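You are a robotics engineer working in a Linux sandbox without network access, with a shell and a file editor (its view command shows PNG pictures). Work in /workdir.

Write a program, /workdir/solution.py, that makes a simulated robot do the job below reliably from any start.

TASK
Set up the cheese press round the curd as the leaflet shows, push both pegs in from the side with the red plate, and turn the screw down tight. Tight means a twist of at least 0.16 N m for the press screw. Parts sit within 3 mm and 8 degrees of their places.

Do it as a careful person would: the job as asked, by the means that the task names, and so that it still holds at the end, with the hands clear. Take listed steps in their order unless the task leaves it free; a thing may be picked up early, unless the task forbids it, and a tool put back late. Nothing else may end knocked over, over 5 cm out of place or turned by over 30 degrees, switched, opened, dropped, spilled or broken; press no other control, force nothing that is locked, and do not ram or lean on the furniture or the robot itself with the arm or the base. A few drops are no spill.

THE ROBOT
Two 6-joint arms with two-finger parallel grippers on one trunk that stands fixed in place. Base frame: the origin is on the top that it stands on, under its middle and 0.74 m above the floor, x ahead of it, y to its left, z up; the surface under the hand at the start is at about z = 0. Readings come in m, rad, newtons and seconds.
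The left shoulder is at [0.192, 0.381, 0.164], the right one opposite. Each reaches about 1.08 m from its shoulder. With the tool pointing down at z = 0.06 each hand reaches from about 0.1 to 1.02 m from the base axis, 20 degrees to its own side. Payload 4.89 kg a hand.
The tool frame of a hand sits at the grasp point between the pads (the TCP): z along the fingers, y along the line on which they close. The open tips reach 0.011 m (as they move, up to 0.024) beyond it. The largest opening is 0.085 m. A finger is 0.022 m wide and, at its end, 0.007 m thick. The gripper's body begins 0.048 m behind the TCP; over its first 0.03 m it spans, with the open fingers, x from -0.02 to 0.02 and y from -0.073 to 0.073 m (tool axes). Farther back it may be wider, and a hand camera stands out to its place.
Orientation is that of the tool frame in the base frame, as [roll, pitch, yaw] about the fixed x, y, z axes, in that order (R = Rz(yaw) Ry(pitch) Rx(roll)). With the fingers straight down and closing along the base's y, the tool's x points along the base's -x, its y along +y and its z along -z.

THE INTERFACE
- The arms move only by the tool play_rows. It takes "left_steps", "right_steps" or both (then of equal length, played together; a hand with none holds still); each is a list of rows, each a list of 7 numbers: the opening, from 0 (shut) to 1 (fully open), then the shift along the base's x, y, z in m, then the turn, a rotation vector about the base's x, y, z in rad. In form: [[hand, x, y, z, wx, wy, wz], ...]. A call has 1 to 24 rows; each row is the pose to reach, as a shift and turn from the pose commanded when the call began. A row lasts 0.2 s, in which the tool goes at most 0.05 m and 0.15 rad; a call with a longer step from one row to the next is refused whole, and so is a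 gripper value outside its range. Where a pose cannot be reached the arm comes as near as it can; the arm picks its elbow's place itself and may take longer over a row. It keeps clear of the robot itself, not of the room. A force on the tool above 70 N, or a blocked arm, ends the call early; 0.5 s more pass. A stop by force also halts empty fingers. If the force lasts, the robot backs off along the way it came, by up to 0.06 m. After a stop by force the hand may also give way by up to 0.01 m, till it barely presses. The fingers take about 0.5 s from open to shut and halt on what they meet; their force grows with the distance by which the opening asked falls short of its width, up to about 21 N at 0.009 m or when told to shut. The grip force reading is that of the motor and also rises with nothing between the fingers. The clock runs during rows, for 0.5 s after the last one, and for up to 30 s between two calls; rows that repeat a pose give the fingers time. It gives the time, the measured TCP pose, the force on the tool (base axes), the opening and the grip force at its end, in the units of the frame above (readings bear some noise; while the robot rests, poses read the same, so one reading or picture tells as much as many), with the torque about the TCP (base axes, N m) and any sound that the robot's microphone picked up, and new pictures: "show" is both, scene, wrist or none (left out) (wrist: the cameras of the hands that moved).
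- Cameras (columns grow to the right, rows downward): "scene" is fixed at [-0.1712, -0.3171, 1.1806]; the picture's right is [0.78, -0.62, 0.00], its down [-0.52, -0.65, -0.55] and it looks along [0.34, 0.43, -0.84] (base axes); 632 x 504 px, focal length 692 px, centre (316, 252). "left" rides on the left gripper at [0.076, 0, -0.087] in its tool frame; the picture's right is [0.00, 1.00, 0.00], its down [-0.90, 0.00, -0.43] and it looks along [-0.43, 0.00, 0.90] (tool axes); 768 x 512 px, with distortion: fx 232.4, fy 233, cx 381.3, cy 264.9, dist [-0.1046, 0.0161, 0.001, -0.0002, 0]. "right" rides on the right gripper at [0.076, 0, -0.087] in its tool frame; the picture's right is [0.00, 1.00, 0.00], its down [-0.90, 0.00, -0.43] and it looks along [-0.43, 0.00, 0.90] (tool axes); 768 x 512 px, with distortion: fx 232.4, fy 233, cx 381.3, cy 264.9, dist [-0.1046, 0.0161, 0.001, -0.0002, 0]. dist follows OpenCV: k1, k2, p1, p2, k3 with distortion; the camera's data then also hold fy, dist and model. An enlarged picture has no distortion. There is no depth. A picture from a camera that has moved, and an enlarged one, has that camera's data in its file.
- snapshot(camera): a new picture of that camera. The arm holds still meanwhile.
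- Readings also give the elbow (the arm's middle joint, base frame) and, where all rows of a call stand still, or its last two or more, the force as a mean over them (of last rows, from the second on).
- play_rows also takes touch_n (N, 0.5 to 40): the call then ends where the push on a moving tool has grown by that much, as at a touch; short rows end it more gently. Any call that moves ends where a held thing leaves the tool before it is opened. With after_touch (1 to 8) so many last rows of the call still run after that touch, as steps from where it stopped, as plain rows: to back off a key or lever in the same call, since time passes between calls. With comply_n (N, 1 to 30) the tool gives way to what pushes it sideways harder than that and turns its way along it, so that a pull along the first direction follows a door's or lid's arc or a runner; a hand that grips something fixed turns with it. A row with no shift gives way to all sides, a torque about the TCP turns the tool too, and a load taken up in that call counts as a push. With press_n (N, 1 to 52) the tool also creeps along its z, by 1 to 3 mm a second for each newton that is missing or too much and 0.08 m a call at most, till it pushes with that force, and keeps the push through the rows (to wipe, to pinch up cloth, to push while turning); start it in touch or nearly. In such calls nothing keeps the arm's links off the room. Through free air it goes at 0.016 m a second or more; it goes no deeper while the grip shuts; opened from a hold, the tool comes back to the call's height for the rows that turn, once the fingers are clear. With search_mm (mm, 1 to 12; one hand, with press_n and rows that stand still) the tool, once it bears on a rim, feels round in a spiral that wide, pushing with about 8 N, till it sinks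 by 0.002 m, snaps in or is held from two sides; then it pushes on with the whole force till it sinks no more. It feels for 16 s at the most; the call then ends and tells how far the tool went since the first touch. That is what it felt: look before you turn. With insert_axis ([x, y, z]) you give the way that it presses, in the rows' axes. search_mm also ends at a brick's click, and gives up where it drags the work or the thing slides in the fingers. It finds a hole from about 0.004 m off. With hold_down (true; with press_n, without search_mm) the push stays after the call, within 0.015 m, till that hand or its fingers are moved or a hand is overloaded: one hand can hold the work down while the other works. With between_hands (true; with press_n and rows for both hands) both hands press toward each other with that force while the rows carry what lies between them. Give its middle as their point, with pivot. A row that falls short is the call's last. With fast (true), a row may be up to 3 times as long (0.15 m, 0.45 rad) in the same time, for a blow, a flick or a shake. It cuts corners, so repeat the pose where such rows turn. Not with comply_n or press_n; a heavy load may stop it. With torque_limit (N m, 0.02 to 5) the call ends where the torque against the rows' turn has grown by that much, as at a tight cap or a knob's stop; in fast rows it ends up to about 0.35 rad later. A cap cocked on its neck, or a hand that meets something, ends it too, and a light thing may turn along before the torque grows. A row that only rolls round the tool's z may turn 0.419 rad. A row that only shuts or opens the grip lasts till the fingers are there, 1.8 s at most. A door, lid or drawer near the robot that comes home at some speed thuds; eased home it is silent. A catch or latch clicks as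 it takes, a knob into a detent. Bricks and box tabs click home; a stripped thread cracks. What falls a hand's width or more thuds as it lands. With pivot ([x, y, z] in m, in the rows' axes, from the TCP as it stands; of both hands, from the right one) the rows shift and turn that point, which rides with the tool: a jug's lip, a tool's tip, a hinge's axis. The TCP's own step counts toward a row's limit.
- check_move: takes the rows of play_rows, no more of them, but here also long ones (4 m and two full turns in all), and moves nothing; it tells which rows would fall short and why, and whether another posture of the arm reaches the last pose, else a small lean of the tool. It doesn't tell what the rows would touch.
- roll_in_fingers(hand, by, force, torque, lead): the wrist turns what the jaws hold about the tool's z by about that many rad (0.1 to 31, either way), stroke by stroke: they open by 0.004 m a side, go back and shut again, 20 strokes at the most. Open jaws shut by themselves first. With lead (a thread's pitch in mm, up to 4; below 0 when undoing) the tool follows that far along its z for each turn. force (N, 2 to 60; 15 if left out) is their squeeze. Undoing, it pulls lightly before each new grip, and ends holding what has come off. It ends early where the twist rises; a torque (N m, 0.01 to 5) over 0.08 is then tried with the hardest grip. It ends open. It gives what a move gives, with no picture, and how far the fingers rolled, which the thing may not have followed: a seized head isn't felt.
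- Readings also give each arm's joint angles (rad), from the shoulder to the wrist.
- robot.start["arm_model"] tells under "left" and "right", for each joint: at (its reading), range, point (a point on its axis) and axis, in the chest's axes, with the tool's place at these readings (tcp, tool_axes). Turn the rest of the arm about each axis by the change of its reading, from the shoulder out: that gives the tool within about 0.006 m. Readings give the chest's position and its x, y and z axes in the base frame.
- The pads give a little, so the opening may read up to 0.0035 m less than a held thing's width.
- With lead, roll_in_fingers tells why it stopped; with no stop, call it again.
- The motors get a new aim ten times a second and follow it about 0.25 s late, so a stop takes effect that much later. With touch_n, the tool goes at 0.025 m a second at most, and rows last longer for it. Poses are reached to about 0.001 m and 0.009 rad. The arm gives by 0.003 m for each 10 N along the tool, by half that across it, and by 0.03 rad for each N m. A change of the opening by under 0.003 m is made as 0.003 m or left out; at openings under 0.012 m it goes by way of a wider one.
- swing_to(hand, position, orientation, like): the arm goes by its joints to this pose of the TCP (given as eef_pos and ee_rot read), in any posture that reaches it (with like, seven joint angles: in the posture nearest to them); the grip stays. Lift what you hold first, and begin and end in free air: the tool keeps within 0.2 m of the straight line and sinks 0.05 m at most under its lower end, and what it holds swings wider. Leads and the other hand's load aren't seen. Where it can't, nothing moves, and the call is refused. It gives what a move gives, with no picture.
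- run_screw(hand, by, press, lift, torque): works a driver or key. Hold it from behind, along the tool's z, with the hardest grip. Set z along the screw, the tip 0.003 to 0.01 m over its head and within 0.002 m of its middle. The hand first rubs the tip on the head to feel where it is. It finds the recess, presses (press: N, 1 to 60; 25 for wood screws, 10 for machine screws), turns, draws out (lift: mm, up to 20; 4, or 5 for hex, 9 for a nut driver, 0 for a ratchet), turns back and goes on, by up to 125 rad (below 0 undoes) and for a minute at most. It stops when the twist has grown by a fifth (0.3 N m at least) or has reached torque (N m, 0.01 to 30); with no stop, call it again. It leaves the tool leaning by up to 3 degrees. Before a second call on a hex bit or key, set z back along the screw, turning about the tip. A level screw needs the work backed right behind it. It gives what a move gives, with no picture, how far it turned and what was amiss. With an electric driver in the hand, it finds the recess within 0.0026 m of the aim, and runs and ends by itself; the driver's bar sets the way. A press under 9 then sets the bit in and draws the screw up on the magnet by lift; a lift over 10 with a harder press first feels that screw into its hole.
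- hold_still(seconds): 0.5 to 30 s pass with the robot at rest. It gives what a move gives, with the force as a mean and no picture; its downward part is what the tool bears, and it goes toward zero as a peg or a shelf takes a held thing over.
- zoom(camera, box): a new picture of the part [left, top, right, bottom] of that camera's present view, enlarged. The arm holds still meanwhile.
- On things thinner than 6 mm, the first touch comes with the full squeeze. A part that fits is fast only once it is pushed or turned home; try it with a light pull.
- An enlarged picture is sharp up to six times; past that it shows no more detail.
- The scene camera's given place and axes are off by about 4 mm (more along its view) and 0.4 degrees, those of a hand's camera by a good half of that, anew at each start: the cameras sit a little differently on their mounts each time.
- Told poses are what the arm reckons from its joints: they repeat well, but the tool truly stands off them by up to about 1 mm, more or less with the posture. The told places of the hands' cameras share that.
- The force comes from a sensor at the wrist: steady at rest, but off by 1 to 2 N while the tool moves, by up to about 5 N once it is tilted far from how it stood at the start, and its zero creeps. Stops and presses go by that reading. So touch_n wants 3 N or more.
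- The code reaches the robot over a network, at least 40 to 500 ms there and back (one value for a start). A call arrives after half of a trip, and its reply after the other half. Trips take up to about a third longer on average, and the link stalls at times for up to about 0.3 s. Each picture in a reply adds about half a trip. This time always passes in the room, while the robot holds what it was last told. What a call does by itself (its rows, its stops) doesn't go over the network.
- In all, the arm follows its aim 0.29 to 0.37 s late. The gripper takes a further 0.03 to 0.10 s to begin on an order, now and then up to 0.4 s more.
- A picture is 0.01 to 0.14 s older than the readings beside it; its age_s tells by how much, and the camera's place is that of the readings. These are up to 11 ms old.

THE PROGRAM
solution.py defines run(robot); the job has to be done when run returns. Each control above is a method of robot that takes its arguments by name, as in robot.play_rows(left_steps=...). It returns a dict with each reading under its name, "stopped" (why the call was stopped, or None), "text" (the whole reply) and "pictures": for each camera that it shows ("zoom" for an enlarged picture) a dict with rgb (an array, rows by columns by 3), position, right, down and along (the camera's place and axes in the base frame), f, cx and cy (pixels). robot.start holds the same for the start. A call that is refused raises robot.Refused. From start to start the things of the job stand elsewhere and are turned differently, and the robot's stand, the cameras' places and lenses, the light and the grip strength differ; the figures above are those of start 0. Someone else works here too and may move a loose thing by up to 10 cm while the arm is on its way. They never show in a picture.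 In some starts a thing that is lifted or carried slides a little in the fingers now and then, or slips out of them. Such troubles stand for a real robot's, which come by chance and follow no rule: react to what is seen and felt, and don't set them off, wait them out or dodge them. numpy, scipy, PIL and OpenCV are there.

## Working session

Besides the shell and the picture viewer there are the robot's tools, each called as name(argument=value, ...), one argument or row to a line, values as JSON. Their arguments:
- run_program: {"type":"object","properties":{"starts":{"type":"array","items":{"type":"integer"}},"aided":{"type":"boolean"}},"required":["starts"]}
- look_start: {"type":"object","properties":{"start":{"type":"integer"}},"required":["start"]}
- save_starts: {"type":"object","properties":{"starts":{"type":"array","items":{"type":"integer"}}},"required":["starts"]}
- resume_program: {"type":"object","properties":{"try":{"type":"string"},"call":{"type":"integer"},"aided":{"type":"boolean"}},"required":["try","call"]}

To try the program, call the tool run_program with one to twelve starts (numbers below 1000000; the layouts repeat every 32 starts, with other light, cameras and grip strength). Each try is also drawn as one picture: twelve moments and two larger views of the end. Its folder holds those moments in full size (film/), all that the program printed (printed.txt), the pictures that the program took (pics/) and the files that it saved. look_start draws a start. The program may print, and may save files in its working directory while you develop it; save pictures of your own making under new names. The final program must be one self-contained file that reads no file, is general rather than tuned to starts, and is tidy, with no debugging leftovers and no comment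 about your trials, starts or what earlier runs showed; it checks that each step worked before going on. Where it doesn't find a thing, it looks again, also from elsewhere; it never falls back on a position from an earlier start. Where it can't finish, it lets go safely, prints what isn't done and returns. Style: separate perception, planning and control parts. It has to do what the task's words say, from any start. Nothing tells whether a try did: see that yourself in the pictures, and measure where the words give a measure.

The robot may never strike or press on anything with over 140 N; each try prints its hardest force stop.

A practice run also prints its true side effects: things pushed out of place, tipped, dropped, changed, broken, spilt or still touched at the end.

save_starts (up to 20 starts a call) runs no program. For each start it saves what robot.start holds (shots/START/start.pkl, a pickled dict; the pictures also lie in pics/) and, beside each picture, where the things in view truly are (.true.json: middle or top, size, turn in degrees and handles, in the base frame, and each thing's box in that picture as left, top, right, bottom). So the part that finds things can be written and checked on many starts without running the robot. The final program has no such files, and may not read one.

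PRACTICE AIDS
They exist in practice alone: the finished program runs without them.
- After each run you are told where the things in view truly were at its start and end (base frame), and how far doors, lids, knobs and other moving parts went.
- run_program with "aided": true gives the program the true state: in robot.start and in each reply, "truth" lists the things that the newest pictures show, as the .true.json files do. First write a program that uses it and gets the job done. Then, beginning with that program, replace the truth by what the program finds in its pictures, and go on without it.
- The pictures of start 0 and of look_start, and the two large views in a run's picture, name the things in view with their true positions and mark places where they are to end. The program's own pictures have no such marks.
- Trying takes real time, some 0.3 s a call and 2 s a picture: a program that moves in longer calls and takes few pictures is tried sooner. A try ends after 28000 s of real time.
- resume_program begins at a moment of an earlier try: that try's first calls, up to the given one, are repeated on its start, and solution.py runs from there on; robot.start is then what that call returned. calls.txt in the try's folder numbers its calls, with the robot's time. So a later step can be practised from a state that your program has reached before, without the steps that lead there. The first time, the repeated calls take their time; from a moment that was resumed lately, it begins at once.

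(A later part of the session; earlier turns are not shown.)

```bash
cd /workdir; ls -la src dev; wc -l src/*.py; cat /tmp/bash_jobs.1000/65d936c8199b/rc 2>/dev/null; wc -l /tmp/mc/b0.txt /tmp/mc/b1.txt; sort -n /tmp/mc/b[01].txt | grep FAIL
```

```text
dev:
total 11656
drwxr-xr-x 3 agent agent     4096 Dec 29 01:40 .
drwxr-xr-x 9 agent agent     4096 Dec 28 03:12 ..
drwxr-xr-x 2 agent agent     4096 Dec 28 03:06 __pycache__
-rw-r--r-- 1 agent agent      483 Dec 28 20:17 askew.py
-rw-r--r-- 1 agent agent      266 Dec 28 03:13 build.py
-rw-r--r-- 1 agent agent      278 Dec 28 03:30 cam18.pkl
-rw-r--r-- 1 agent agent      457 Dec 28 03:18 cams2.pkl
-rw-r--r-- 1 agent agent     2382 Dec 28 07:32 clear_fit.py
-rw-r--r-- 1 agent agent 11695077 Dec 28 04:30 cols.pkl
-rw-r--r-- 1 agent agent     1863 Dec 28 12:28 devkit.py
-rw-r--r-- 1 agent agent     2687 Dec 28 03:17 dims.py
-rw-r--r-- 1 agent agent     1026 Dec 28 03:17 draw.py
-rw-r--r-- 1 agent agent     1895 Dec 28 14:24 drop.py
-rw-r--r-- 1 agent agent      132 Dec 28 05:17 ed.py
-rw-r--r-- 1 agent agent     2423 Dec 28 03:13 exp1.py
-rw-r--r-- 1 agent agent     3004 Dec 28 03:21 exp2.py
-rw-r--r-- 1 agent agent     2108 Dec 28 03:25 exp3.py
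-rw-r--r-- 1 agent agent     1338 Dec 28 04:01 exp4.py
-rw-r--r-- 1 agent agent     1711 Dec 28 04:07 exp5.py
-rw-r--r-- 1 agent agent     1037 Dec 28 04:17 exp6.py
-rw-r--r-- 1 agent agent      919 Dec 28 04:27 exp7.py
-rw-r--r-- 1 agent agent     1490 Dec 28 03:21 exphead.py
-rw-r--r-- 1 agent agent     6970 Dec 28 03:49 expkit.py
-rw-r--r-- 1 agent agent      943 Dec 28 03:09 kin_test.py
-rw-r--r-- 1 agent agent      210 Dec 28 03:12 load.py
-rw-r--r-- 1 agent agent      639 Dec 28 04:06 m15.py
-rw-r--r-- 1 agent agent     1055 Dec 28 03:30 m7.py
-rw-r--r-- 1 agent agent     4455 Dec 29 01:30 mc.py
-rw-r--r-- 1 agent agent      479 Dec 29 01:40 mc_draw.py
-rw-r--r-- 1 agent agent     3356 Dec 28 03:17 measure.py
-rw-r--r-- 1 agent agent     3032 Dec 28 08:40 mock.py
-rw-r--r-- 1 agent agent      596 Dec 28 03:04 mont.py
-rw-r--r-- 1 agent agent      826 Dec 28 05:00 offline.py
-rw-r--r-- 1 agent agent     1314 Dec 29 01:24 plain.py
-rw-r--r-- 1 agent agent     1086 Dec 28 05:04 plan_test.py
-rw-r--r-- 1 agent agent     1924 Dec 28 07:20 probes.py
-rw-r--r-- 1 agent agent     2222 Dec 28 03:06 qlib.py
-rw-r--r-- 1 agent agent     2152 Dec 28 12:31 replay.py
-rw-r--r-- 1 agent agent     1657 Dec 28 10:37 rest_test.py
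-rw-r--r-- 1 agent agent     1874 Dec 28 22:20 ride.py
-rw-r--r-- 1 agent agent     2368 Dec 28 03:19 rz.py
-rw-r--r-- 1 agent agent     1060 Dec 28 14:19 screw_views.py
-rw-r--r-- 1 agent agent     2986 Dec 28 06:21 screwfit.py
-rw-r--r-- 1 agent agent     1855 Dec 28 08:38 shape.py
-rw-r--r-- 1 agent agent     7621 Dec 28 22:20 spy.py
-rw-r--r-- 1 agent agent     1407 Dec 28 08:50 stock.py
-rwxr-xr-x 1 agent agent      341 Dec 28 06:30 sum.sh
-rw-r--r-- 1 agent agent      650 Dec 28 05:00 surv.py
-rw-r--r-- 1 agent agent     1812 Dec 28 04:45 t.py
-rw-r--r-- 1 agent agent      616 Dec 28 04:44 t2.py
-rw-r--r-- 1 agent agent      810 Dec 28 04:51 t3.py
-rw-r--r-- 1 agent agent     1239 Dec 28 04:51 t4.py
-rw-r--r-- 1 agent agent      695 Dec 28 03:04 truth.py
-rw-r--r-- 1 agent agent      179 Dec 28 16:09 twice.py
-rw-r--r-- 1 agent agent     2744 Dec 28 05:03 why.py
-rw-r--r-- 1 agent agent     1192 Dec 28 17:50 why2.py

src:
total 200
drwxr-xr-x 2 agent agent  4096 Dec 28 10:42 .
drwxr-xr-x 9 agent agent  4096 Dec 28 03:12 ..
-rw-r--r-- 1 agent agent   387 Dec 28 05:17 00_head.py
-rw-r--r-- 1 agent agent  2554 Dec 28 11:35 10_geometry.py
-rw-r--r-- 1 agent agent 15004 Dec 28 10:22 20_solids.py
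-rw-r--r-- 1 agent agent  5328 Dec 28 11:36 22_robot_shapes.py
-rw-r--r-- 1 agent agent  6818 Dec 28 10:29 24_parts.py
-rw-r--r-- 1 agent agent 13302 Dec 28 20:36 30_camera.py
-rw-r--r-- 1 agent agent 15661 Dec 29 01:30 34_finder.py
-rw-r--r-- 1 agent agent 16899 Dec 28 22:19 40_scene.py
-rw-r--r-- 1 agent agent  5179 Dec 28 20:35 50_kinematics.py
-rw-r--r-- 1 agent agent  7628 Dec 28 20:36 52_routes.py
-rw-r--r-- 1 agent agent  5542 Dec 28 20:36 54_grasps.py
-rw-r--r-- 1 agent agent  7254 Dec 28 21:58 55_places.py
-rw-r--r-- 1 agent agent 12790 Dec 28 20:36 56_transfers.py
-rw-r--r-- 1 agent agent 12383 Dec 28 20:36 60_arm.py
-rw-r--r-- 1 agent agent  8360 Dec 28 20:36 70_looking.py
-rw-r--r-- 1 agent agent 15544 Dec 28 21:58 80_skills.py
-rw-r--r-- 1 agent agent  6711 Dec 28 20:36 90_main.py
    12 src/00_head.py
    87 src/10_geometry.py
   302 src/20_solids.py
   105 src/22_robot_shapes.py
   133 src/24_parts.py
   243 src/30_camera.py
   286 src/34_finder.py
   306 src/40_scene.py
    86 src/50_kinematics.py
   143 src/52_routes.py
    91 src/54_grasps.py
   128 src/55_places.py
   252 src/56_transfers.py
   269 src/60_arm.py
   173 src/70_looking.py
   351 src/80_skills.py
   146 src/90_main.py
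  3113 total
  46 /tmp/mc/b0.txt
  42 /tmp/mc/b1.txt
  88 total
22 FAIL 2 post 1 [ 0.5 -0.1] gap4 post:r0.6/g0.0 shove110 12s
26 FAIL 6 post 1 [ 0.25 -0.09] gap3 post:r0.6/g0.0 shove110 shove110 shove30 31s
33 FAIL 1 post 1 [ 0.33 -0.07] gap4 12s
37 FAIL 13 post 1 [ 0.46 -0.02] gap2 8s
49 FAIL 0 beam 0 [0.27 0.31] gap4 25s
55 FAIL 18 beam 0 [0.26 0.12] gap1 30s
57 FAIL 2 beam 1 [0.25 0.  ] gap3 15s
64 FAIL 6 block 1 [ 0.44 -0.06] gap5 15s
71 FAIL 16 block 2 [0.43 0.03] gap4 6s
74 FAIL 16 block 2 [ 0.43 -0.01] gap2 6s
79 FAIL 3 block 1 [0.29 0.39] gap1 4s
```

```bash
cd /workdir; cat src/56_transfers.py
```

```text
# ======================================================================================
# Planning: which hand takes which part, and how
# ======================================================================================

STANDOFF, LIFT, HOVER = 0.075, 0.06, 0.02
STROKE = 5 * np.pi / 3

# The cost put on going on from a state that is a step forward, though no single transfer leads from it into the press.
UNPLANNED = 15.0

Transfer = namedtuple("Transfer", "cost arm thing grasp tool place parking")


def slide(poses, directions, distances):
    """For each pose, the poses shifted along its direction by the distances."""
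    moved = np.repeat(poses[:, None], len(distances), 1)
    moved[..., :3, 3] += np.asarray(distances)[:, None] * np.reshape(directions, (-1, 1, 3))
    return moved


def best_tool(arm, tools, checks, leeway=0.0):
    """The cost and index of the best of the tool poses; each check is a mover and the lines it must pass."""
    room = np.where(tools[:, 2, 2] < 0.1, 1.0, -1.0)
    for mover, lines, credit in checks:
        live = room >= 0
        if live.any():
            found = mover.room_on(lines[live], leeway)
            room[live] = np.minimum(room[live], np.where(found < 0, found, found + credit))
    q = arm.kinematics.solve(tools)
    strain = (0.03 * np.abs(q[:, 5]) + 2 * np.maximum(np.abs(q[:, 5]) - 2.6, 0) + np.maximum(0.7 - q[:, 2], 0)
              + 0.5 * np.minimum(np.abs(q[:, 5] - arm.joints[5]), 0.3))
    crowding = 1.5 * (1 - np.clip(room / 0.012, 0, 1)) ** 2 + (1.5 + len(arm.missed)) * np.maximum(1 - room / SCANT, 0)
    strain += sum(2.5 * (np.linalg.norm((tools - missed) * [0.1, 0.1, 0.1, 1], axis=(1, 2)) < 0.015) for missed in arm.missed)
    cost = np.where(room < 0, np.inf, crowding + strain + 0.8 * (1 + tools[:, 2, 2]) + 0.5 * np.abs(tools[:, 2, 1]))
    return cost.min(), int(np.argmin(cost))


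def grasp_frame(thing):
    """A thing's pose, less the roll of a round thing that lies on its side."""
    T = thing.T
    return frame(T[:3, 3], T[:3, 2], Z) if thing.kind not in FOLDS and abs(T[2, 2]) < 0.9 else T


def best_pick(arm, thing, grasp):
    """The cost of the best way for an arm to take a thing with a grasp, and the tool's pose for it."""
    tools = grasp_frame(thing) @ symmetries(thing.kind) @ grasp.T
    tools = tools[(tools[:, 2, 2] < -0.35) & (np.abs(tools[:, 2, 1]) < 0.4)]
    if not len(tools):
        return np.inf, None
    cost, best = best_tool(arm, tools, [
        (arm.mover(grasp.gap, None, [thing]), slide(tools, -tools[:, :3, 2], np.linspace(0, STANDOFF, 7)), 0),
        (arm.mover(grasp.width, None, [thing]), tools[:, None], 0),
        (arm.mover(grasp.width, Load(thing, inverse(grasp.T))), slide(tools, Z, np.linspace(LIFT, 0.025, 4)), 0.004)])
    return cost, tools[best]


def released_gap(kind, width):
    return min(width + 2 * FITS[kind].play * MM, FULL_GAP)


def best_place(arm, load, width, place):
    """The cost of the best way to bring a load to its place, and the place with the part turned to suit.

    A load that is already in the hand never sits quite as planned, and so gets some leeway."""
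    turns = symmetries(load.thing.kind)
    tools = place.T @ turns @ inverse(load.T)
    opened = arm.mover(released_gap(load.thing.kind, width), None, [load.thing])
    cost, best = best_tool(arm, tools, [
        (opened, slide(tools, -tools[:, :3, 2], np.linspace(0, STANDOFF, 6)), 0),
        (arm.mover(width, None, [load.thing]), slide(tools, -place.way, np.linspace(0, place.entry, 5)), 0),
        (arm.mover(width, load), slide(tools, -place.way, [place.entry + HOVER]), 0.004)], 2.5 * MM * (load is arm.load))
    return cost, place._replace(T=place.T @ turns[best])


def plan_transfer(arms, things, places, failed=()):
    """The best way of taking one of the things to one of the places, or None; `failed` ones cost more."""
    best = None
    for grasp in grasps_for(things[0].kind):
        if best and grasp.cost > best.cost - 0.6:
            break
        for arm, thing in itertools.product(arms, things):
            cost, tool = best_pick(arm, thing, grasp)
            cost += grasp.cost + sum(0.4 + 0.8 * (t.grasp.T is grasp.T) + 0.8 * np.allclose(t.parking, arm.other.planned_parking)
                                     for t in failed if t.arm is arm and t.thing is thing)
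            for place in places:
                if cost < (best.cost if best else np.inf):
                    far = distance(tool, place.T) + np.linalg.norm(place.T[:2, 3] - arm.kinematics.base[:2])
                    total = cost + 0.3 * far + best_place(arm, Load(thing, inverse(grasp.T)), grasp.width, place)[0]
                    if total < (best.cost if best else np.inf):
                        best = Transfer(total, arm, thing, grasp, tool, place, arm.other.planned_parking)
    return best


@contextmanager
def imagined(thing, T):
    """Within this, a thing is taken to be somewhere else, or nowhere."""
    true, thing.T = thing.T, T
    try:
        yield
    finally:
        thing.T = true


def uprightness(thing):
    return abs(thing.T[2, 2]) if thing.kind in REVERSIBLE else thing.T[2, 2]


def can_pick(arms, thing):
    return any(np.isfinite(best_pick(arm, thing, grasp)[0]) for grasp in grasps_for(thing.kind) for arm in arms)


def plan_staging(arms, scene, thing, sequel, failed):
    """A transfer of a thing to a spot on the table, or None. Its cost includes `sequel()`, that of going on from there."""
    if can_pick(arms, thing):
        for spot in table_places(scene, thing, (thing.middle + scene.base.middle) / 2):
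            transfer = plan_transfer(arms, [thing], [spot], failed)
            if transfer:
                with imagined(thing, spot.T):
                    cost = transfer.cost + sequel()
                if np.isfinite(cost):
                    return transfer._replace(cost=cost)
    return None


def plan_step(rig, kind, failed):
    """The next transfer towards fitting a part of this kind: into the press, to a handier spot, or of what is in its way."""
    scene, arms = rig.scene, rig.ready_arms
    loose = scene.loose()
    things, places = [part for part in loose if part.kind == kind], open_places(scene, kind)

    def direct():
        return plan_transfer(arms, things, places, failed)

    def direct_cost():
        transfer = direct()
        return transfer.cost if transfer else np.inf

    def staged():
        def restaged(thing):
            def outlook():
                return min(direct_cost(), UNPLANNED if uprightness(thing) > righted else np.inf)

            righted = uprightness(thing) + 0.25
            return plan_staging(arms, scene, thing, outlook, failed)

        return next(filter(None, map(restaged, things)), None)

    def cleared():
        def outlook():
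            return min(direct_cost(), UNPLANNED) if any(can_pick(arms, thing) for thing in things) else np.inf

        def gap_to(blocker):
            return min(np.linalg.norm(blocker.middle - thing.middle) for thing in things + [scene.base])

        as_it_is = outlook()
        for blocker in sorted((part for part in loose if part not in things), key=gap_to)[:5]:
            with imagined(blocker, None):
                blocks = outlook() < as_it_is - 2
            transfer = blocks and plan_staging(arms, scene, blocker, outlook, failed)
            if transfer:
                return transfer
        return None

    options = []
    for extra, least, plan in ((0.0, 1.0, direct), (1.5, 3.0, staged), (2.5, 5.0, cleared)):
        for further, pans in ((0.0, Arm.PARKING), (2.5, Arm.PARKING_FAR_OUT)):
            if things and all(cost > extra + further + least for cost, _ in options):
                with rig.arms_parked(pans):
                    transfer = plan()
                options += [(transfer.cost + extra + further, transfer)] if transfer else []
    return min(options, key=lambda option: option[0])[1] if options else None


def best_hand(rig, plan):
    """The arm for which `plan(arm)`, a cost and a tool pose, comes out best, with that pose and the other arm's parking."""
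    for pans in (Arm.PARKING, Arm.PARKING_FAR_OUT):
        with rig.arms_parked(pans):
            options = [(*plan(arm), arm, arm.other.planned_parking) for arm in rig.ready_arms]
        cost, tool, arm, parking = min(options, key=lambda option: option[0] + 0.5 * distance(option[1], option[2].tool))
        if np.isfinite(cost):
            return arm, tool, parking
    return None


def best_push(arm, peg, way):
    """The cost of the best pose in which the shut finger tips meet the head of a peg that is home, and that pose."""
    head = apply(place_of(arm.rig.scene, "peg", peg.side).T, PEG_LENGTH * Z) - 2 * MM * Z
    tools = []
    for tilt, side in itertools.product(np.radians([15, 35, 0, 55]), (1, -1)):
        R = frame((0, 0, 0), np.sin(tilt) * way - np.cos(tilt) * Z, -side * way)
        tools.append(shift(head - apply(R, [-side * 0.011, 0, finger_reach(0)])) @ R)
    tools, mover = np.array(tools), arm.mover(0, None, [peg])
    behind = shift(-(FITS["peg"].slack + 6) * MM * way) @ tools
    cost, best = best_tool(arm, tools, [(mover, slide(tools, -way, np.linspace(0, 0.03, 4)), 0),
                                        (mover, slide(behind, -tools[:, :3, 2], np.linspace(0, STANDOFF, 5)), 0)])
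    return cost, tools[best]


def shoves_for(scene, thing):
    """Shifts along the table that would bring a long thing that lies in a corner out into the open, the best first."""
    points = apply(thing.T, skin_of(thing.kind)[0][::5])
    if thing.kind not in ("peg", "screw", "post", "beam") or np.ptp(points[:, 2]) > 0.06:
        return []

    def room(shifts):
        moved = points + np.array(shifts)[:, None]
        edges = np.minimum(moved[..., 0] + 0.03, scene.left_edge - 0.02 - moved[..., 1])
        return np.min([scene.distance(moved, 0.06, [thing]), edges] + [capsule.depth(moved) for capsule in scene.stand], 0)

    def merit(way):
        return np.minimum(room([way + high * Z for high in (0, 0.06, 0.12)]), 0.06).mean() - 0.03 * np.linalg.norm(way)

    along = unit(thing.T[:3, 0 if thing.kind == "beam" else 2] * [1, 1, 0])
    ways = [far * apply(turn(Z, k * np.pi / 4), along) for k in range(8) for far in (0.03, 0.05, 0.075, 0.11)]
    least = min(room([0 * X]).min(), 0) - 2 * MM
    return sorted((way for way in ways if room(np.linspace(0 * X, way, 12)).min() > least and merit(way) > merit(0 * X)),
                  key=lambda way: 0.1 * np.linalg.norm(np.cross(way, along)) - merit(way))


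def best_shove(arm, thing, way):
    """The cost of the best pose from which the shut finger tips push a lying thing along the table, and that pose."""
    ahead, aside = unit(way), unit(np.cross(Z, way))
    axes = np.array([ahead, aside, Z])
    points = apply(thing.T, skin_of(thing.kind)[0]) @ axes.T
    rear = points[points[:, 0] < points[:, 0].min() + 3 * MM].mean(0)
    tips, tools = list(itertools.product((-0.011, 0.011), (-0.007, 0.007), [finger_reach(0)])), []
    for yaw, lean, sway, offset in itertools.product(
            (0, 90, 180, 270), (0, -20, -40, 15), (0, -15, 15, -30, 30), (0, -3 * MM, 3 * MM)):
        R = tipped(sway, ahead) @ tipped(lean, aside) @ frame((0, 0, 0), -Z, ahead) @ tipped(yaw, Z)
        corners = apply(R, tips) @ axes.T
        low = corners[corners[:, 2] < corners[:, 2].min() + 4 * MM]
        leading = np.array([corners[:, 0].max(), low[:, 1].mean(), low[:, 2].min()])
        tools.append(shift(([rear[0] - 7 * MM, rear[1] + offset, 2 * MM] - leading) @ axes) @ R)
    tools, beside, backing = np.array(tools), arm.mover(0, None, [thing]), np.linspace(0, STANDOFF, 6)
    cost, best = best_tool(arm, tools, [(arm.mover(0, None), slide(tools, -tools[:, :3, 2], backing), 0),
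                                        (beside, slide(tools, way, np.linspace(0, 1, 9)), 0),
                                        (beside, slide(shift(way) @ tools, -tools[:, :3, 2], backing), 0)])
    return cost, tools[best]


def knob_pose(screw, orientation):
    """The tool's pose, turned as given, in which the pads lie beside the screw's knob."""
    return pose(orientation[:3, :3], apply(screw.T, (SCREW_KNOB + 0.009) * Z))


def best_knob_grip(arm, screw, gap):
    """The cost of turning the screw's knob from above with this arm, and the tool's pose at the start of a stroke."""
    tools = knob_pose(screw, TOOL_DOWN) @ symmetries("screw")
    roll = np.nan_to_num(arm.kinematics.solve(tools)[:, 5] * arm.kinematics.mirror[1], nan=np.pi)
    room = arm.mover(gap, None, [screw]).room_on(slide(tools, Z, np.linspace(-0.01, STANDOFF, 6)))
    free = np.sum((room >= 0) & (np.abs(roll) < STROKE / 2 + 0.14)) > 20
    return 0.0 if free else np.inf, tools[np.argmin(np.abs(roll + STROKE / 2))]
```

```bash
cd /workdir; cat src/54_grasps.py; cat src/55_places.py
```

```text
# ======================================================================================
# Planning: grasps
# ======================================================================================

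Grasp = namedtuple("Grasp", "T width gap cost")
Grasp.__doc__ = "The tool's pose in the part's frame, the width held, the gap on the way in, and a penalty."


def pinch(tip, approach, closing, width, cost):
    """Grasps with the finger tips at a point, with more or less play; lengths in millimetres."""
    T = frame(MM * np.asarray(tip, float) - finger_reach(width * MM) * approach, approach, np.cross(closing, approach))
    gaps = {min((width + 2 * play) * MM, FULL_GAP): extra for play, extra in ((2, 1.5), (3.5, 0.5), (9, 0.0))}
    return [Grasp(T, width * MM, gap, cost + extra) for gap, extra in gaps.items()]


def leaning(lowest, depth, width, tilts, closing=Y, up=Z, offset=0.0, cost=0.0):
    """Grasps across the line along `up`, leaning from it by the given degrees; the pads stay above `lowest`.

    A positive lean brings the camera's side of the hand down."""
    across, found = np.cross(closing, up), []
    for tilt in np.radians(tilts):
        approach = np.sin(tilt) * across - np.cos(tilt) * up
        tip = (offset + depth * np.sin(tilt)) * across + (lowest + 11 * abs(np.sin(tilt))) * up
        found += pinch(tip, approach, closing, width, cost + abs(tilt))
    return found


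def through(height, depth, width, tilts, cost):
    """Grasps across a round part, at any lean from its axis, whose pads are centred on the axis at a height."""
    approaches = [np.sin(tilt) * X - np.cos(tilt) * Z for tilt in np.radians(tilts)]
    return [grasp for approach in approaches for grasp in pinch(height * Z + depth * approach, approach, Y, width, cost)]


def both_ways(grasps):
    return grasps + [grasp._replace(T=grasp.T @ turn(Z, np.pi)) for grasp in grasps]


def grasp_catalogue(kind):
    slight, wide = (0, -20, 20), (0, -20, 20, -45, 45, -65, 65)
    if kind == "dish":
        wall, spot = unit([0, 7.6, 22]), np.array([0, 52.4, 11.5])
        return both_ways([grasp for t in np.radians([0, -15, 15, -30, 30]) for grasp in pinch(
            spot + 11 * abs(np.sin(t)) * wall, np.sin(t) * X - np.cos(t) * wall, np.cross(wall, X), 4.7, abs(t))])
    if kind == "drainer":
        return (leaning(10, 4, 75.5, (0,)) + leaning(8.5, 4, 75.5, (-7, 7), cost=0.2)
                + leaning(7, 5, 75.5, (-15, 15, -30, 30), cost=0.6))
    if kind == "post":
        return [grasp for closing, tenon, shank in ((Y, 20, 30), (X, 18, 28)) for grasp in
                leaning(153, 18, tenon, slight + (-40, 40), closing)
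                + leaning(104, 9, shank, (-45, 45, -60, 60, -80, 80), closing, cost=0.3)
                + leaning(76, 9, shank, (-60, 60, -80, 80), closing, cost=0.6)]
    if kind == "beam":
        return [grasp for lowest, offset in itertools.product((4, 13), (0, -35, 35)) for grasp in
                leaning(lowest, 8, 36, slight + (-40, 40), offset=offset, cost=abs(offset) / 70 + (lowest - 4) / 20)
                ] + leaning(24.3, 0, 28, (0,), cost=3.0) + both_ways(
                    [grasp for offset in (-40, 40) for grasp in pinch([offset, 1, 11.75], -Y, Z, 23.5, 3.0)])
    if kind == "peg":
        heads = [grasp for tilt, offset in ((0, 57), (-20, 55.5), (-40, 52), (20, 57), (40, 55)) for grasp in
                 leaning(-5, 5, 15.6, (tilt,), X, Y, offset)]
        heads += [g._replace(T=tipped(roll, Z) @ g.T) for roll in (-7.5, 7.5) for tilt, offset in ((0, 57), (-30, 50.5))
                  for g in leaning(-3.8, 5, 15.6, (tilt,), X, Y, offset, cost=0.8)]
        heads += leaning(-2.4, 5, 15.6, (0,), X, Y, 55, cost=2.5)
        heads += [grasp for offset in (30, 19) for grasp in leaning(-2.5, 3, 7.6, (0, -25, 25, -45, 45), X, Y, offset, cost=2.0)]
        level = rests_of(kind)[1][:3, :3]
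        ends = both_ways([g._replace(T=shift(PEG_LENGTH / 2 * Z) @ g.T) for offset in (0, -6.5, 6.5) for g in leaning(
            -5.2, 0, PEG_LENGTH / MM, (0,), level[1], level[2], offset, 3.0 + abs(offset) / 10)])
        return [g._replace(T=g.T @ turn(Z, np.pi)) for g in heads] + [g._replace(cost=g.cost + 0.8) for g in heads] + ends
    if kind == "screw":
        knobs = [grasp for tilt, cost in ((0, 0), (45, 0), (30, 0.3), (60, 0.2), (75, 0.4), (-75, 0.8))
                 for grasp in through(80, 8, 51.8, (tilt,), cost)]
        return knobs + both_ways(through(46.5, 7, 11.8, (90,), 1.0) + through(33, 5, 11.8, (90,), 1.4)
                                 + through(43, 4, 11.8, (120, 135), 1.8) + pinch([-12, 0, 79.6], X, Z, 17, 2.0))
    if kind == "curd":
        return [grasp for tilt in (0, -6, 6, -12, 12, -30) for grasp in leaning(15.5, 4, 56, (tilt,), cost=abs(tilt) / 10)
                ] + through(19, 8, 56, (-45, 45), 3.0)
    if kind == "hoop":
        return leaning(24, 12, 66.8, wide)
    if kind == "follower":
        return leaning(13, 8, 22, wide) + both_ways(through(5, 9, 58.8, (85, 100, 160), 2.5))
    return leaning(5, 8, 39.6, wide) + through(11, 5, 39.6, (-135, 135), 2.0)


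@lru_cache(None)
def grasps_for(kind):
    """The grasps in which nothing of the hand but its fingers touches the part, the plainest first."""
    def fits(grasp):
        spheres = hand_spheres(round(grasp.width / MM))
        spheres = spheres[spheres[:, 4] > 2 * MM]
        return (BODIES[kind].depth(apply(grasp.T, spheres[:, :3])) > spheres[:, 3] + 1.5 * MM).all()

    return sorted(filter(fits, grasp_catalogue(kind)), key=lambda grasp: grasp.cost)
# ======================================================================================
# Planning: where the parts belong
# ======================================================================================

Place = namedtuple("Place", "T way entry side")
Place.__doc__ = "A part's goal pose, and the way it moves into it and from how far; `side` is None for a spot on the table."

Fit = namedtuple("Fit", "entry play inside slack across pushes")
Fit.__doc__ = """How a part goes in, in millimetres: its travel, the room for opening the fingers, how far short of home it is
well inside its seat, and how far short and to the side it may seem to sit in the end; then the pushes to try, in newtons."""

FITS = {"dish": Fit(10, 3.7, 2, 2, 1.6, (4,)), "drainer": Fit(10, 1.7, 2, 2, 2.5, (4, 7)),
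        "curd": Fit(18, 4, 3, 3, 1.6, ()), "hoop": Fit(41, 4, 9.5, 2, 2.5, (4, 7)),
        "follower": Fit(21, 4, 10.5, 2.5, 2.5, (4,)), "block": Fit(17, 4, 6.5, 2.5, 2.5, (4, 7)),
        "post": Fit(29, 8, 14.4, 2, 3.5, (4, 9, 16)), "beam": Fit(53, 6, 25, 2, 3.5, (4, 8, 14)),
        "peg": Fit(42, 4, 22, 22, 3.5, (5,)), "screw": Fit(50, 4, 24, 24, 4, (4, 8))}

# For each part on the press's axis: the part that centres it, and its height over that part in millimetres.
STACK = {"dish": ("base", 36), "drainer": ("dish", 3.8), "curd": ("drainer", 5), "hoop": ("drainer", 5),
         "follower": ("hoop", 36), "block": ("follower", 21.3), "screw": ("beam", -16.3)}

# So much of a part's play is used to bring it nearer to the base's axis, lest small offsets add up in the stack.
INWARD = 0.5 * MM


def supports_of(scene, kind, side):
    """The parts besides the base that settle where a part has to go."""
    if kind == "peg":
        return [scene.fitted("post", side), scene.fitted("beam")]
    return [] if kind in ("dish", "post", "beam") else [scene.fitted(STACK[kind][0])]


def place_of(scene, kind, side=0):
    """Where a part belongs in the press as it stands."""
    base, supports, way = scene.base.T, supports_of(scene, kind, side), -Z
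    if kind == "post":
        T = base @ shift(side * POST_SPAN, 0, BASE_TOP - POST_FOOT)
    elif kind == "beam":
        T = base @ shift((BASE_TOP - POST_FOOT + POST_SHOULDER) * Z)
    elif kind == "peg":
        post, beam = supports
        hole, way = apply(post.T, POST_HOLE * Z), unit(beam.T[:3, 1] * [1, 1, 0])
        to_beam_side = (apply(beam.T, [side * POST_SPAN, -BEAM_SIDE, 0]) - hole) @ way
        T = frame(hole + (to_beam_side + PEG_SHAFT) * way, -way, base[:3, 0])
    else:
        centre = apply(supports[0].T if supports else base, STACK[kind][1] * MM * Z)
        inward = (base[:3, 3] - centre) * [1, 1, 0] * (kind != "screw")
        T = frame(centre + inward * min(0.5, INWARD / (np.linalg.norm(inward) + 1e-9)), Z, base[:3, 0])
    return Place(T, way, FITS[kind].entry * MM, side)


def turned_like(place, kind, T):
    """A place in which the part is turned as much like the pose T as its symmetry allows."""
    P = max(place.T @ symmetries(kind), key=lambda P: np.sum(P[:3, :3] * T[:3, :3]))
    return place._replace(T=P if kind in FOLDS else frame(P[:3, 3], P[:3, 2], T[:3, 0]))


def open_places(scene, kind):
    return [place_of(scene, kind, side) for side in ((-1, 1) if KIT.count(kind) > 1 else (0,)) if not scene.fitted(kind, side)]


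def next_kind(scene):
    """The kind of part that the leaflet calls for next, or None once all are in."""
    return next((kind for kind in KIT[1:] if not all(part.fitted for part in scene.of_kind(kind))), None)


def misfit(kind, T, place):
    """How a part at the pose T stands off a place: short of home along the way in, across that way, and in angle."""
    middle = BODIES[kind].middle
    offset = apply(place.T, middle) - apply(T, middle)
    short = offset @ place.way
    axes = (2, 0) if kind in FOLDS else (2,)
    angle = max(angle_between(T[:3, a] * (np.sign(T[:3, a] @ place.T[:3, a]) if a == 0 or kind in REVERSIBLE else 1),
                              place.T[:3, a]) for a in axes)
    return short, np.linalg.norm(offset - short * place.way), angle


def seat(scene, part):
    """Books a part as fitted if it sits in one of its open places; tells whether it does."""
    kind = part.kind
    for place in open_places(scene, kind):
        short, across, angle = misfit(kind, part.T, place)
        if (-(0.014 if kind == "screw" else 6 * MM) < short < (FITS[kind].slack + 0.5) * MM
                and across < FITS[kind].across * MM and angle < np.radians(6)):
            if kind not in ("peg", "screw"):
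                aside = (part.middle - apply(place.T, part.body.middle)) * [1, 1, 0]
                part.T = shift(aside * (kind in STACK)) @ place.T
            part.fitted, part.side = True, place.side
            return True
    return False


def landings(scene, kind, place):
    """Poses in which a part may come to rest when it slips out over its place: more or less in, askew, or toppled."""
    middle, lean = apply(place.T, BODIES[kind].middle), 0.012 / BODIES[kind].radius
    sides = [apply(turn(Z, k * np.pi / 3), X) for k in range(6)]
    askew = [shift(far * side) @ turn_about(middle, tilt * np.cross(side, Z)) @ place.T
             for side, far, tilt in itertools.product(sides, (0.006, 0.014), (-lean, 0, lean))]
    toppled = [shift(*(middle + aside)[:2], middle[2] - 0.02) @ turn(Z, yaw) @ rest
               for rest in (rests_of(kind)[1:] if kind in STACK else ())
               for aside in [0 * X] + [0.02 * side for side in sides]
               for yaw in np.arange(6 if abs(rest[2, 2]) < 0.99 else 1) * 1.1]
    part_way = [shift(-back * place.way) @ place.T for back in np.arange(0, place.entry, 0.008)]
    return part_way if kind == "peg" else part_way + [scene.lowered(kind, T) for T in askew + toppled]


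def table_poses(kind):
    """The poses in which a part may be let go on the table; from a tilted one, follower and beam sink upright."""
    rests = rests_of(kind)
    if kind in ("follower", "beam"):
        return [rests[0], set_down(kind, tipped(42)), rests[1]]
    return rests[1:2] if kind in ("peg", "screw") else rests


def table_places(scene, thing, near):
    """Places on the bare table where a thing could be set down, the roomiest and nearest first."""
    spots = np.array(list(itertools.product(np.arange(0.1, 0.52, 0.02), np.arange(-0.5, scene.left_edge - 0.08, 0.02), [0.01])))
    room = np.min([scene.distance(spots, 0.25, [thing])] + [capsule.depth(spots) - 0.03 for capsule in scene.stand], 0)
    merit = np.minimum(room, thing.body.radius + 0.06) - 0.1 * np.linalg.norm(spots - near * [1, 1, 0], axis=1)
    merit -= np.maximum(0.29 - np.min([np.linalg.norm((spots - base)[:, :2], axis=1) for base in scene.bases], 0), 0)
    for _ in range(6):
        spot = spots[np.argmax(merit)]
        merit[np.linalg.norm(spots - spot, axis=1) < 0.09] = -1
        for rest in table_poses(thing.kind):
            for yaw in np.arange(1 if abs(rest[2, 2]) > 0.99 and thing.kind not in FOLDS else 8) * 3 * np.pi / 4:
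                T = shift(*spot[:2], 0) @ turn(Z, yaw) @ rest
                if scene.distance(apply(T, skin_of(thing.kind)[0][::5]), 0.03, [thing]).min() > 0.015:
                    yield Place(T, -Z, 0.008, None)
```

```bash
cd /workdir; cat src/80_skills.py
```

```text
# ======================================================================================
# Control: handling the parts
# ======================================================================================

CURD_GAP, KNOB_GAP = 0.051, 0.066

# Twists of the press screw in N m: where it begins to bear, and what it is tightened to.
SNUG, TIGHT = 0.08, 0.26


def carrying_speed(arm):
    return 0.4 if arm.load.thing.kind == "curd" else 0.7


def observe(arm, thing):
    """Looks at a loose thing from where the hand is, and for it if it isn't where it was."""
    scene, views = arm.rig.scene, [arm.look(thing.corners, 0.012)]
    if scene.refit(thing, views, least=SURE) < SURE and not scene.relocate(thing, views + [arm.look()]):
        where, thing.T = thing.middle, None
        raise Trouble(f"the {thing.kind} is not where it was seen", where)


def close_in(arm, thing, tool):
    """Brings the open fingers round a thing, looking at it on the way; tells whether it lay as planned."""
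    hold = inverse(grasp_frame(thing)) @ tool
    arm.move_to(tool @ shift(0, 0, -STANDOFF))
    observe(arm, thing)
    if not close_to(grasp_frame(thing) @ hold, tool, 4 * MM, 0.07):
        return False
    arm.go(grasp_frame(thing) @ hold @ shift(0, 0, -0.035), 0.4)
    observe(arm, thing)
    if not close_to(grasp_frame(thing) @ hold, tool, 5 * MM, 0.09):
        arm.withdraw()
        return False
    tool = grasp_frame(thing) @ hold
    arm.go(tool @ shift(0, 0, -0.028), 0.3)
    touched = arm.go(tool, 0.08, touch_n=5)
    if distance(arm.tool, tool) > 2.5 * MM:
        raise (Trouble(f"the fingers met something beside the {thing.kind}", thing.middle) if touched
               else OutOfReach(f"the {arm.name} arm stopped short of the {thing.kind}"))
    return True


def approach(arm, thing, grasp, tool):
    """Closes in on a thing, from another side if it turns out to lie otherwise."""
    arm.grip(grasp.gap)
    for _ in range(3):
        with arm.heading_for(tool):
            if close_in(arm, thing, tool):
                return
        cost, tool = best_pick(arm, thing, grasp)
        if not np.isfinite(cost):
            break
    raise Trouble(f"the {thing.kind} has to be taken another way")


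def take(arm, thing, grasp, tool):
    """Picks a thing up and measures how it sits in the hand."""
    approach(arm, thing, grasp, tool)
    held, where = inverse(arm.tool) @ thing.T, thing.middle
    arm.grip(CURD_GAP if thing.kind == "curd" else 0.0)
    if thing.kind != "curd" and not -(8 if thing.kind == "screw" else 4) * MM < arm.gap - grasp.width < 3 * MM:
        arm.grip(grasp.gap)
        raise Trouble(f"the fingers did not shut on the {thing.kind} as they should", where)
    if thing.kind == "post" and abs(arm.gap - grasp.width) > 1.1 * MM:
        held = held @ tipped(90, Z)
    arm.load, arm.first_hold, arm.first_gap = Load(thing, held), held, arm.gap
    thing.T, thing.held = None, True
    start = arm.aim
    if arm.go(shift(0.014 * Z) @ start, 0.1, touch_n=12):
        arm.go(start, 0.1, touch_n=12)
        let_go(arm)
        raise Trouble(f"the {thing.kind} is caught on something", where)
    arm.go(shift(LIFT * Z) @ start, 0.4)
    measure_load(arm, [look_at_load(arm)])


def look_at_load(arm):
    return arm.look(apply(arm.tool @ arm.load.T, skin_of(arm.load.thing.kind)[0][::7]), 0.012)


def measure_load(arm, views):
    """Updates how the load sits in the hand, from views taken where the hand is now."""
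    thing = arm.load.thing
    holds = [arm.first_hold] + [arm.load.T] * (not close_to(arm.load.T, arm.first_hold, 3 * MM, 0.05))
    sighting = fit_held(thing.kind, [arm.tool @ T for T in holds], arm.tool, arm.gap, views, arm.rig.scene.scenery())
    if arm.load_astray or max(sighting.score, sighting.support - 0.3) < 0.4:
        raise arm.lost() if thing.kind == "curd" else Trouble(f"the {thing.kind} has shifted in the hand")
    arm.load = Load(thing, inverse(arm.tool) @ sighting.T)


def sight_place(arm, place):
    """Measures the load and the press afresh; gives the place as it then turns out."""
    scene, thing = arm.rig.scene, arm.load.thing
    skin = skin_of(thing.kind)[0][::7]
    points = apply(arm.tool @ arm.load.T, skin)
    leading = points[points @ place.way > (points @ place.way).max() - 0.03]
    views = [arm.look(np.vstack([leading, leading + (place.T[:3, 3] - (arm.tool @ arm.load.T)[:3, 3]) / 2]), 0.012),
             arm.look(np.vstack([points, scene.base.corners]))]
    if thing.kind == "screw":
        views.append(look_at_load(arm))
    measure_load(arm, views)
    carried = arm.tool @ arm.load.T
    if place.side is not None:
        load = [(thing.body, carried)]
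        if not scene.press_stands(views, load) and not scene.relocate_press(views + [arm.look()], load):
            raise Trouble("the base is not where it was seen", scene.base.middle)
        for support in supports_of(scene, thing.kind, place.side):
            scene.refit(support, views, 0.0015, 0.5, load)
        place = place_of(scene, thing.kind, place.side)
    return turned_like(place, thing.kind, carried)


def tool_for(arm, place, back):
    """The tool's pose that holds the load `back` short of its place."""
    return shift(-back * place.way) @ place.T @ inverse(arm.load.T)


def hover(arm, place):
    """Carries the load to just before its place; gives that place as last seen."""
    for _ in range(4):
        cost, place = best_place(arm, arm.load, arm.gap, place)
        if not np.isfinite(cost):
            break
        with arm.heading_for(tool_for(arm, place, 0)):
            arm.move_to(tool_for(arm, place, place.entry + HOVER), carrying_speed(arm))
        place = sight_place(arm, place)
        if close_to(tool_for(arm, place, place.entry + HOVER), arm.aim, 8 * MM, 0.08):
            return place
    raise Trouble(f"the {arm.load.thing.kind} can't be brought to its place as it is held")


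def push_in(arm, place, aside):
    """Moves the load into its place, harder if it sticks; gives how far short of home it ends."""
    kind = arm.load.thing.kind
    arm.go(shift(aside) @ tool_for(arm, place, place.entry - 2 * MM), 0.2)
    if kind == "curd":
        arm.go(tool_for(arm, place, 0.7 * MM), 0.08)
    further = MM if kind == "peg" else 7 * MM
    for force in FITS[kind].pushes if place.side is not None else FITS[kind].pushes[:1]:
        arm.go(shift(aside) @ tool_for(arm, place, -further), 0.05, touch_n=force)
        if misfit(kind, arm.tool @ arm.load.T, place)[0] < 1.5 * MM:
            break
    return misfit(kind, arm.tool @ arm.load.T, place)[0]


def insert(arm, place, attempt):
    """From just before its place, moves the load home; where it won't go, backs out again. Tells whether it may be let go.

    A part that binds well inside its seat would drag that along if pulled out, but settles once the fingers open."""
    kind, clear = arm.load.thing.kind, arm.aim
    inside = 0.01 if place.side is None else FITS[kind].inside * MM
    arm.go(tool_for(arm, place, place.entry), 0.3)
    place = sight_place(arm, place)
    if close_to(tool_for(arm, place, place.entry), arm.aim, 4 * MM, 0.05):
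        aside = place.T[:3, :3] @ apply(turn(Z, 2.1 * attempt), 0.7 * MM * X) * (attempt > 1)
        if push_in(arm, place, aside) < inside:
            return True
    arm.go(shift(((clear - arm.aim)[:3, 3] @ place.way) * place.way) @ arm.aim, 0.1)
    return False


def centre_mould(arm):
    """Slides the hoop, which is in its seat and still held, onto the base's axis; drainer and curd go along."""
    scene, before = arm.rig.scene, (arm.tool @ arm.load.T)[:3, 3]
    aside = (scene.base.T[:3, 3] - before) * [1, 1, 0]
    if np.linalg.norm(aside) > 0.7 * MM:
        arm.go(shift(aside + 0.8 * MM * Z) @ arm.aim, 0.03, touch_n=4)
        for part in scene.of_kind("drainer", "curd"):
            part.T = shift(((arm.tool @ arm.load.T)[:3, 3] - before) * [1, 1, 0]) @ part.T


def let_go(arm):
    """Opens the fingers and draws the hand back."""
    thing, held = arm.load
    thing.T, thing.held, arm.load = arm.tool @ held, False, None
    arm.grip(released_gap(thing.kind, CURD_WIDTH if thing.kind == "curd" else arm.gap))
    arm.go(arm.aim @ shift(0, 0, -0.025), 0.15)
    arm.go(arm.aim @ shift(0, 0, 0.025 - STANDOFF), 0.4)


def deliver(arm, place):
    """Takes the load to its place, lets go, and checks by eye how it sits."""
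    thing = arm.load.thing
    for attempt in range(5):
        place = hover(arm, place)
        with arm.heading_for(tool_for(arm, place, 0)):
            if insert(arm, place, attempt):
                break
    else:
        raise Trouble(f"the {thing.kind} would not go into its place", place.T[:3, 3])
    if thing.kind == "hoop" and place.side is not None:
        centre_mould(arm)
    let_go(arm)
    if place.side is None:
        sunk = levelled(thing.kind, thing.T)
        thing.T = shift(-lowest_point(thing.kind, sunk) * Z) @ sunk
        observe(arm, thing)
    else:
        check_fit(arm, thing, place)


def check_fit(arm, thing, place):
    """Books a part that has just been let go as fitted, if it is seen to sit in its place."""
    scene, views = arm.rig.scene, [arm.look(thing.corners)]
    if misfit(thing.kind, thing.T, place)[0] > FITS[thing.kind].slack * MM:
        thing.T = best_of(settle(thing.kind, T, views, scene.scenery([thing]), 0.003, 1.5) for T in (thing.T, place.T)).T
    if scene.refit(thing, views, 0.003, 1.5) < DOUBTFUL or not seat(scene, thing):
        raise Trouble(f"the {thing.kind} does not seem to sit right", thing.middle)


def set_aside(arm):
    """Puts the load down on a free spot of the table, or else on what lies under it; gives where it then is.

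    The load may not sit in the hand as believed, so it is carried slowly and lowered by touch from well above."""
    thing = arm.load.thing
    with suppress(Trouble):
        for spot in table_places(arm.rig.scene, thing, arm.tool[:3, 3]):
            cost, place = best_place(arm, arm.load, arm.gap, spot)
            if np.isfinite(cost) and arm.travel(tool_for(arm, place, HOVER + 1.2 * thing.body.radius), 0.35):
                break
    if not arm.load:
        return arm.tool[:3, 3]
    height = lowest_point(thing.kind, arm.tool @ arm.load.T)
    with suppress(OutOfReach):
        arm.go(shift((0.7 * MM - height if thing.kind == "curd" else -0.02 - height) * Z) @ arm.aim, 0.08, touch_n=4)
    let_go(arm)
    return thing.middle


def shove_clear(rig, thing):
    """Pushes a lying thing out into the open with the shut finger tips; tells whether there was a way to."""
    for way in shoves_for(rig.scene, thing)[:10]:
        chosen = best_hand(rig, lambda arm: best_shove(arm, thing, way))
        if chosen:
            arm, tool, parking = chosen
            arm.other.park(parking)
            arm.grip(0.0)
            with arm.heading_for(tool):
                if close_in(arm, thing, tool):
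                    start = arm.aim
                    arm.go(shift(way) @ start, 0.1, touch_n=5)
                    thing.T = shift((arm.aim - start)[:3, 3]) @ thing.T
                    arm.follow([[shift(-4 * MM * unit(way)) @ arm.aim], [arm.aim @ shift(0, 0, -STANDOFF)]], 0.3)
            return True
    return False


def peg_gap(scene, peg):
    return misfit("peg", peg.T, place_of(scene, "peg", peg.side))[0]


def push_home(rig, peg):
    """Pushes a peg's head up to the beam with the shut fingers."""
    scene = rig.scene
    way = place_of(scene, "peg", peg.side).way
    chosen = best_hand(rig, lambda arm: best_push(arm, peg, way))
    if not chosen:
        raise Trouble("no hand can get behind the peg")
    arm, tool, parking = chosen
    arm.other.park(parking)
    arm.grip(0.0)
    behind = shift(-(peg_gap(scene, peg) + 6 * MM) * way) @ tool
    with arm.heading_for(tool):
        arm.move_to(behind @ shift(0, 0, -0.05))
        arm.go(behind, 0.2)
        arm.go(shift(1.5 * MM * way) @ tool, 0.03, touch_n=4)
    arm.go(behind, 0.2)
    arm.go(behind @ shift(0, 0, -STANDOFF), 0.4)
    peg.T = shift(peg_gap(scene, peg) * way) @ peg.T
    go_to_viewpoint(arm, apply(peg.T, PEG_SHAFT * Z), 0.19, 0.0, 0.0)
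    check_peg(arm, peg)


def check_peg(arm, peg):
    scene = arm.rig.scene
    views = [arm.look(peg.corners, 0.025)]
    for thing in supports_of(scene, "peg", peg.side):
        scene.refit(thing, views, 0.002, 0.3)
    if scene.refit(peg, views, 0.003, 0.5) < DOUBTFUL:
        raise Trouble("a peg is not where it was put", peg.middle)


def screw_gap(scene):
    """How far the screw's tip stands over the pressure block."""
    block = scene.fitted("block")
    return scene.fitted("screw").T[2, 3] - apply(block.T, block.body.high[2] * Z)[2]


def check_screw(arm, screw):
    scene, beam = arm.rig.scene, arm.rig.scene.fitted("beam")
    views = [arm.look(screw.corners), arm.look(beam.corners)]
    if min(scene.refit(beam, views, 0.002, 0.5), scene.refit(screw, views, 0.002, 3)) < DOUBTFUL:
        raise Trouble("the screw is not where it was put", screw.middle)


def wind(arm, screw):
    """Grips the knob and turns it through a stroke; tells whether it came tight.

    The arm overruns a stop by torque, so near the end the knob is turned in small steps, with the twist read after each."""
    def screwed(angle):
        return shift(-angle * SCREW_PITCH / (2 * np.pi) * Z) @ start @ turn(Z, angle)

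    start, first_roll, zero = arm.aim, arm.joints[5], arm.reading("moment")[2]
    arm.grip(0.0)
    angle, twist, small_steps = 0.0, 0.0, 4
    for _ in range(120):
        if twist > TIGHT or angle > STROKE - 0.02 or not 0.042 < arm.gap < 0.054:
            break
        if small_steps > 0 or twist > SNUG:
            angles, small_steps = [angle + 0.03] * 3, small_steps - 1
            stopped = arm.play([screwed(a) for a in angles])
        else:
            angles = np.minimum(np.arange(angle, STROKE, 0.1)[:24] + 0.1, STROKE)
            stopped = arm.play([screwed(a) for a in angles], torque_limit=SNUG)
        angle, twist = angles[-1], arm.reading("moment")[2] - zero
        if stopped:
            angle, small_steps = abs(arm.joints[5] - first_roll), 12
    arm.grip(KNOB_GAP)
    screw.T = screwed(angle) @ inverse(start) @ screw.T
    if twist > TIGHT:
        return True
    if angle < STROKE - 0.02:
        raise Trouble("the fingers could not turn the screw's knob", screw.middle)
    arm.follow([[screwed(angle) @ turn(Z, -back) for back in np.linspace(0, angle, 4)]])
    return False


def tighten(rig):
    """Turns the screw down till it resists with the twist TIGHT."""
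    scene, screw = rig.scene, rig.scene.fitted("screw")
    chosen = best_hand(rig, lambda arm: best_knob_grip(arm, screw, KNOB_GAP))
    if not chosen:
        raise Trouble("no hand can get at the screw")
    arm, tool, parking = chosen
    arm.other.park(parking)
    arm.grip(KNOB_GAP)
    arm.move_to(shift(STANDOFF * Z) @ tool)
    check_screw(arm, screw)
    tool = knob_pose(screw, tool)
    arm.go(shift(0.03 * Z) @ tool, 0.3)
    if arm.go(tool, 0.08, touch_n=5):
        raise Trouble("the fingers met the screw's knob", screw.middle)
    strokes = int((max(screw_gap(scene), 0) + 4 * MM) / (SCREW_PITCH * STROKE / (2 * np.pi))) + 1
    tight = any(wind(arm, screw) for _ in range(strokes))
    arm.go(shift(STANDOFF * Z) @ arm.aim, 0.3)
    check_screw(arm, screw)
    if not tight:
        raise Trouble("the screw did not come tight", screw.middle)
    if screw_gap(scene) > 6 * MM:
        raise Trouble("the screw is stuck above the block", screw.middle)
```

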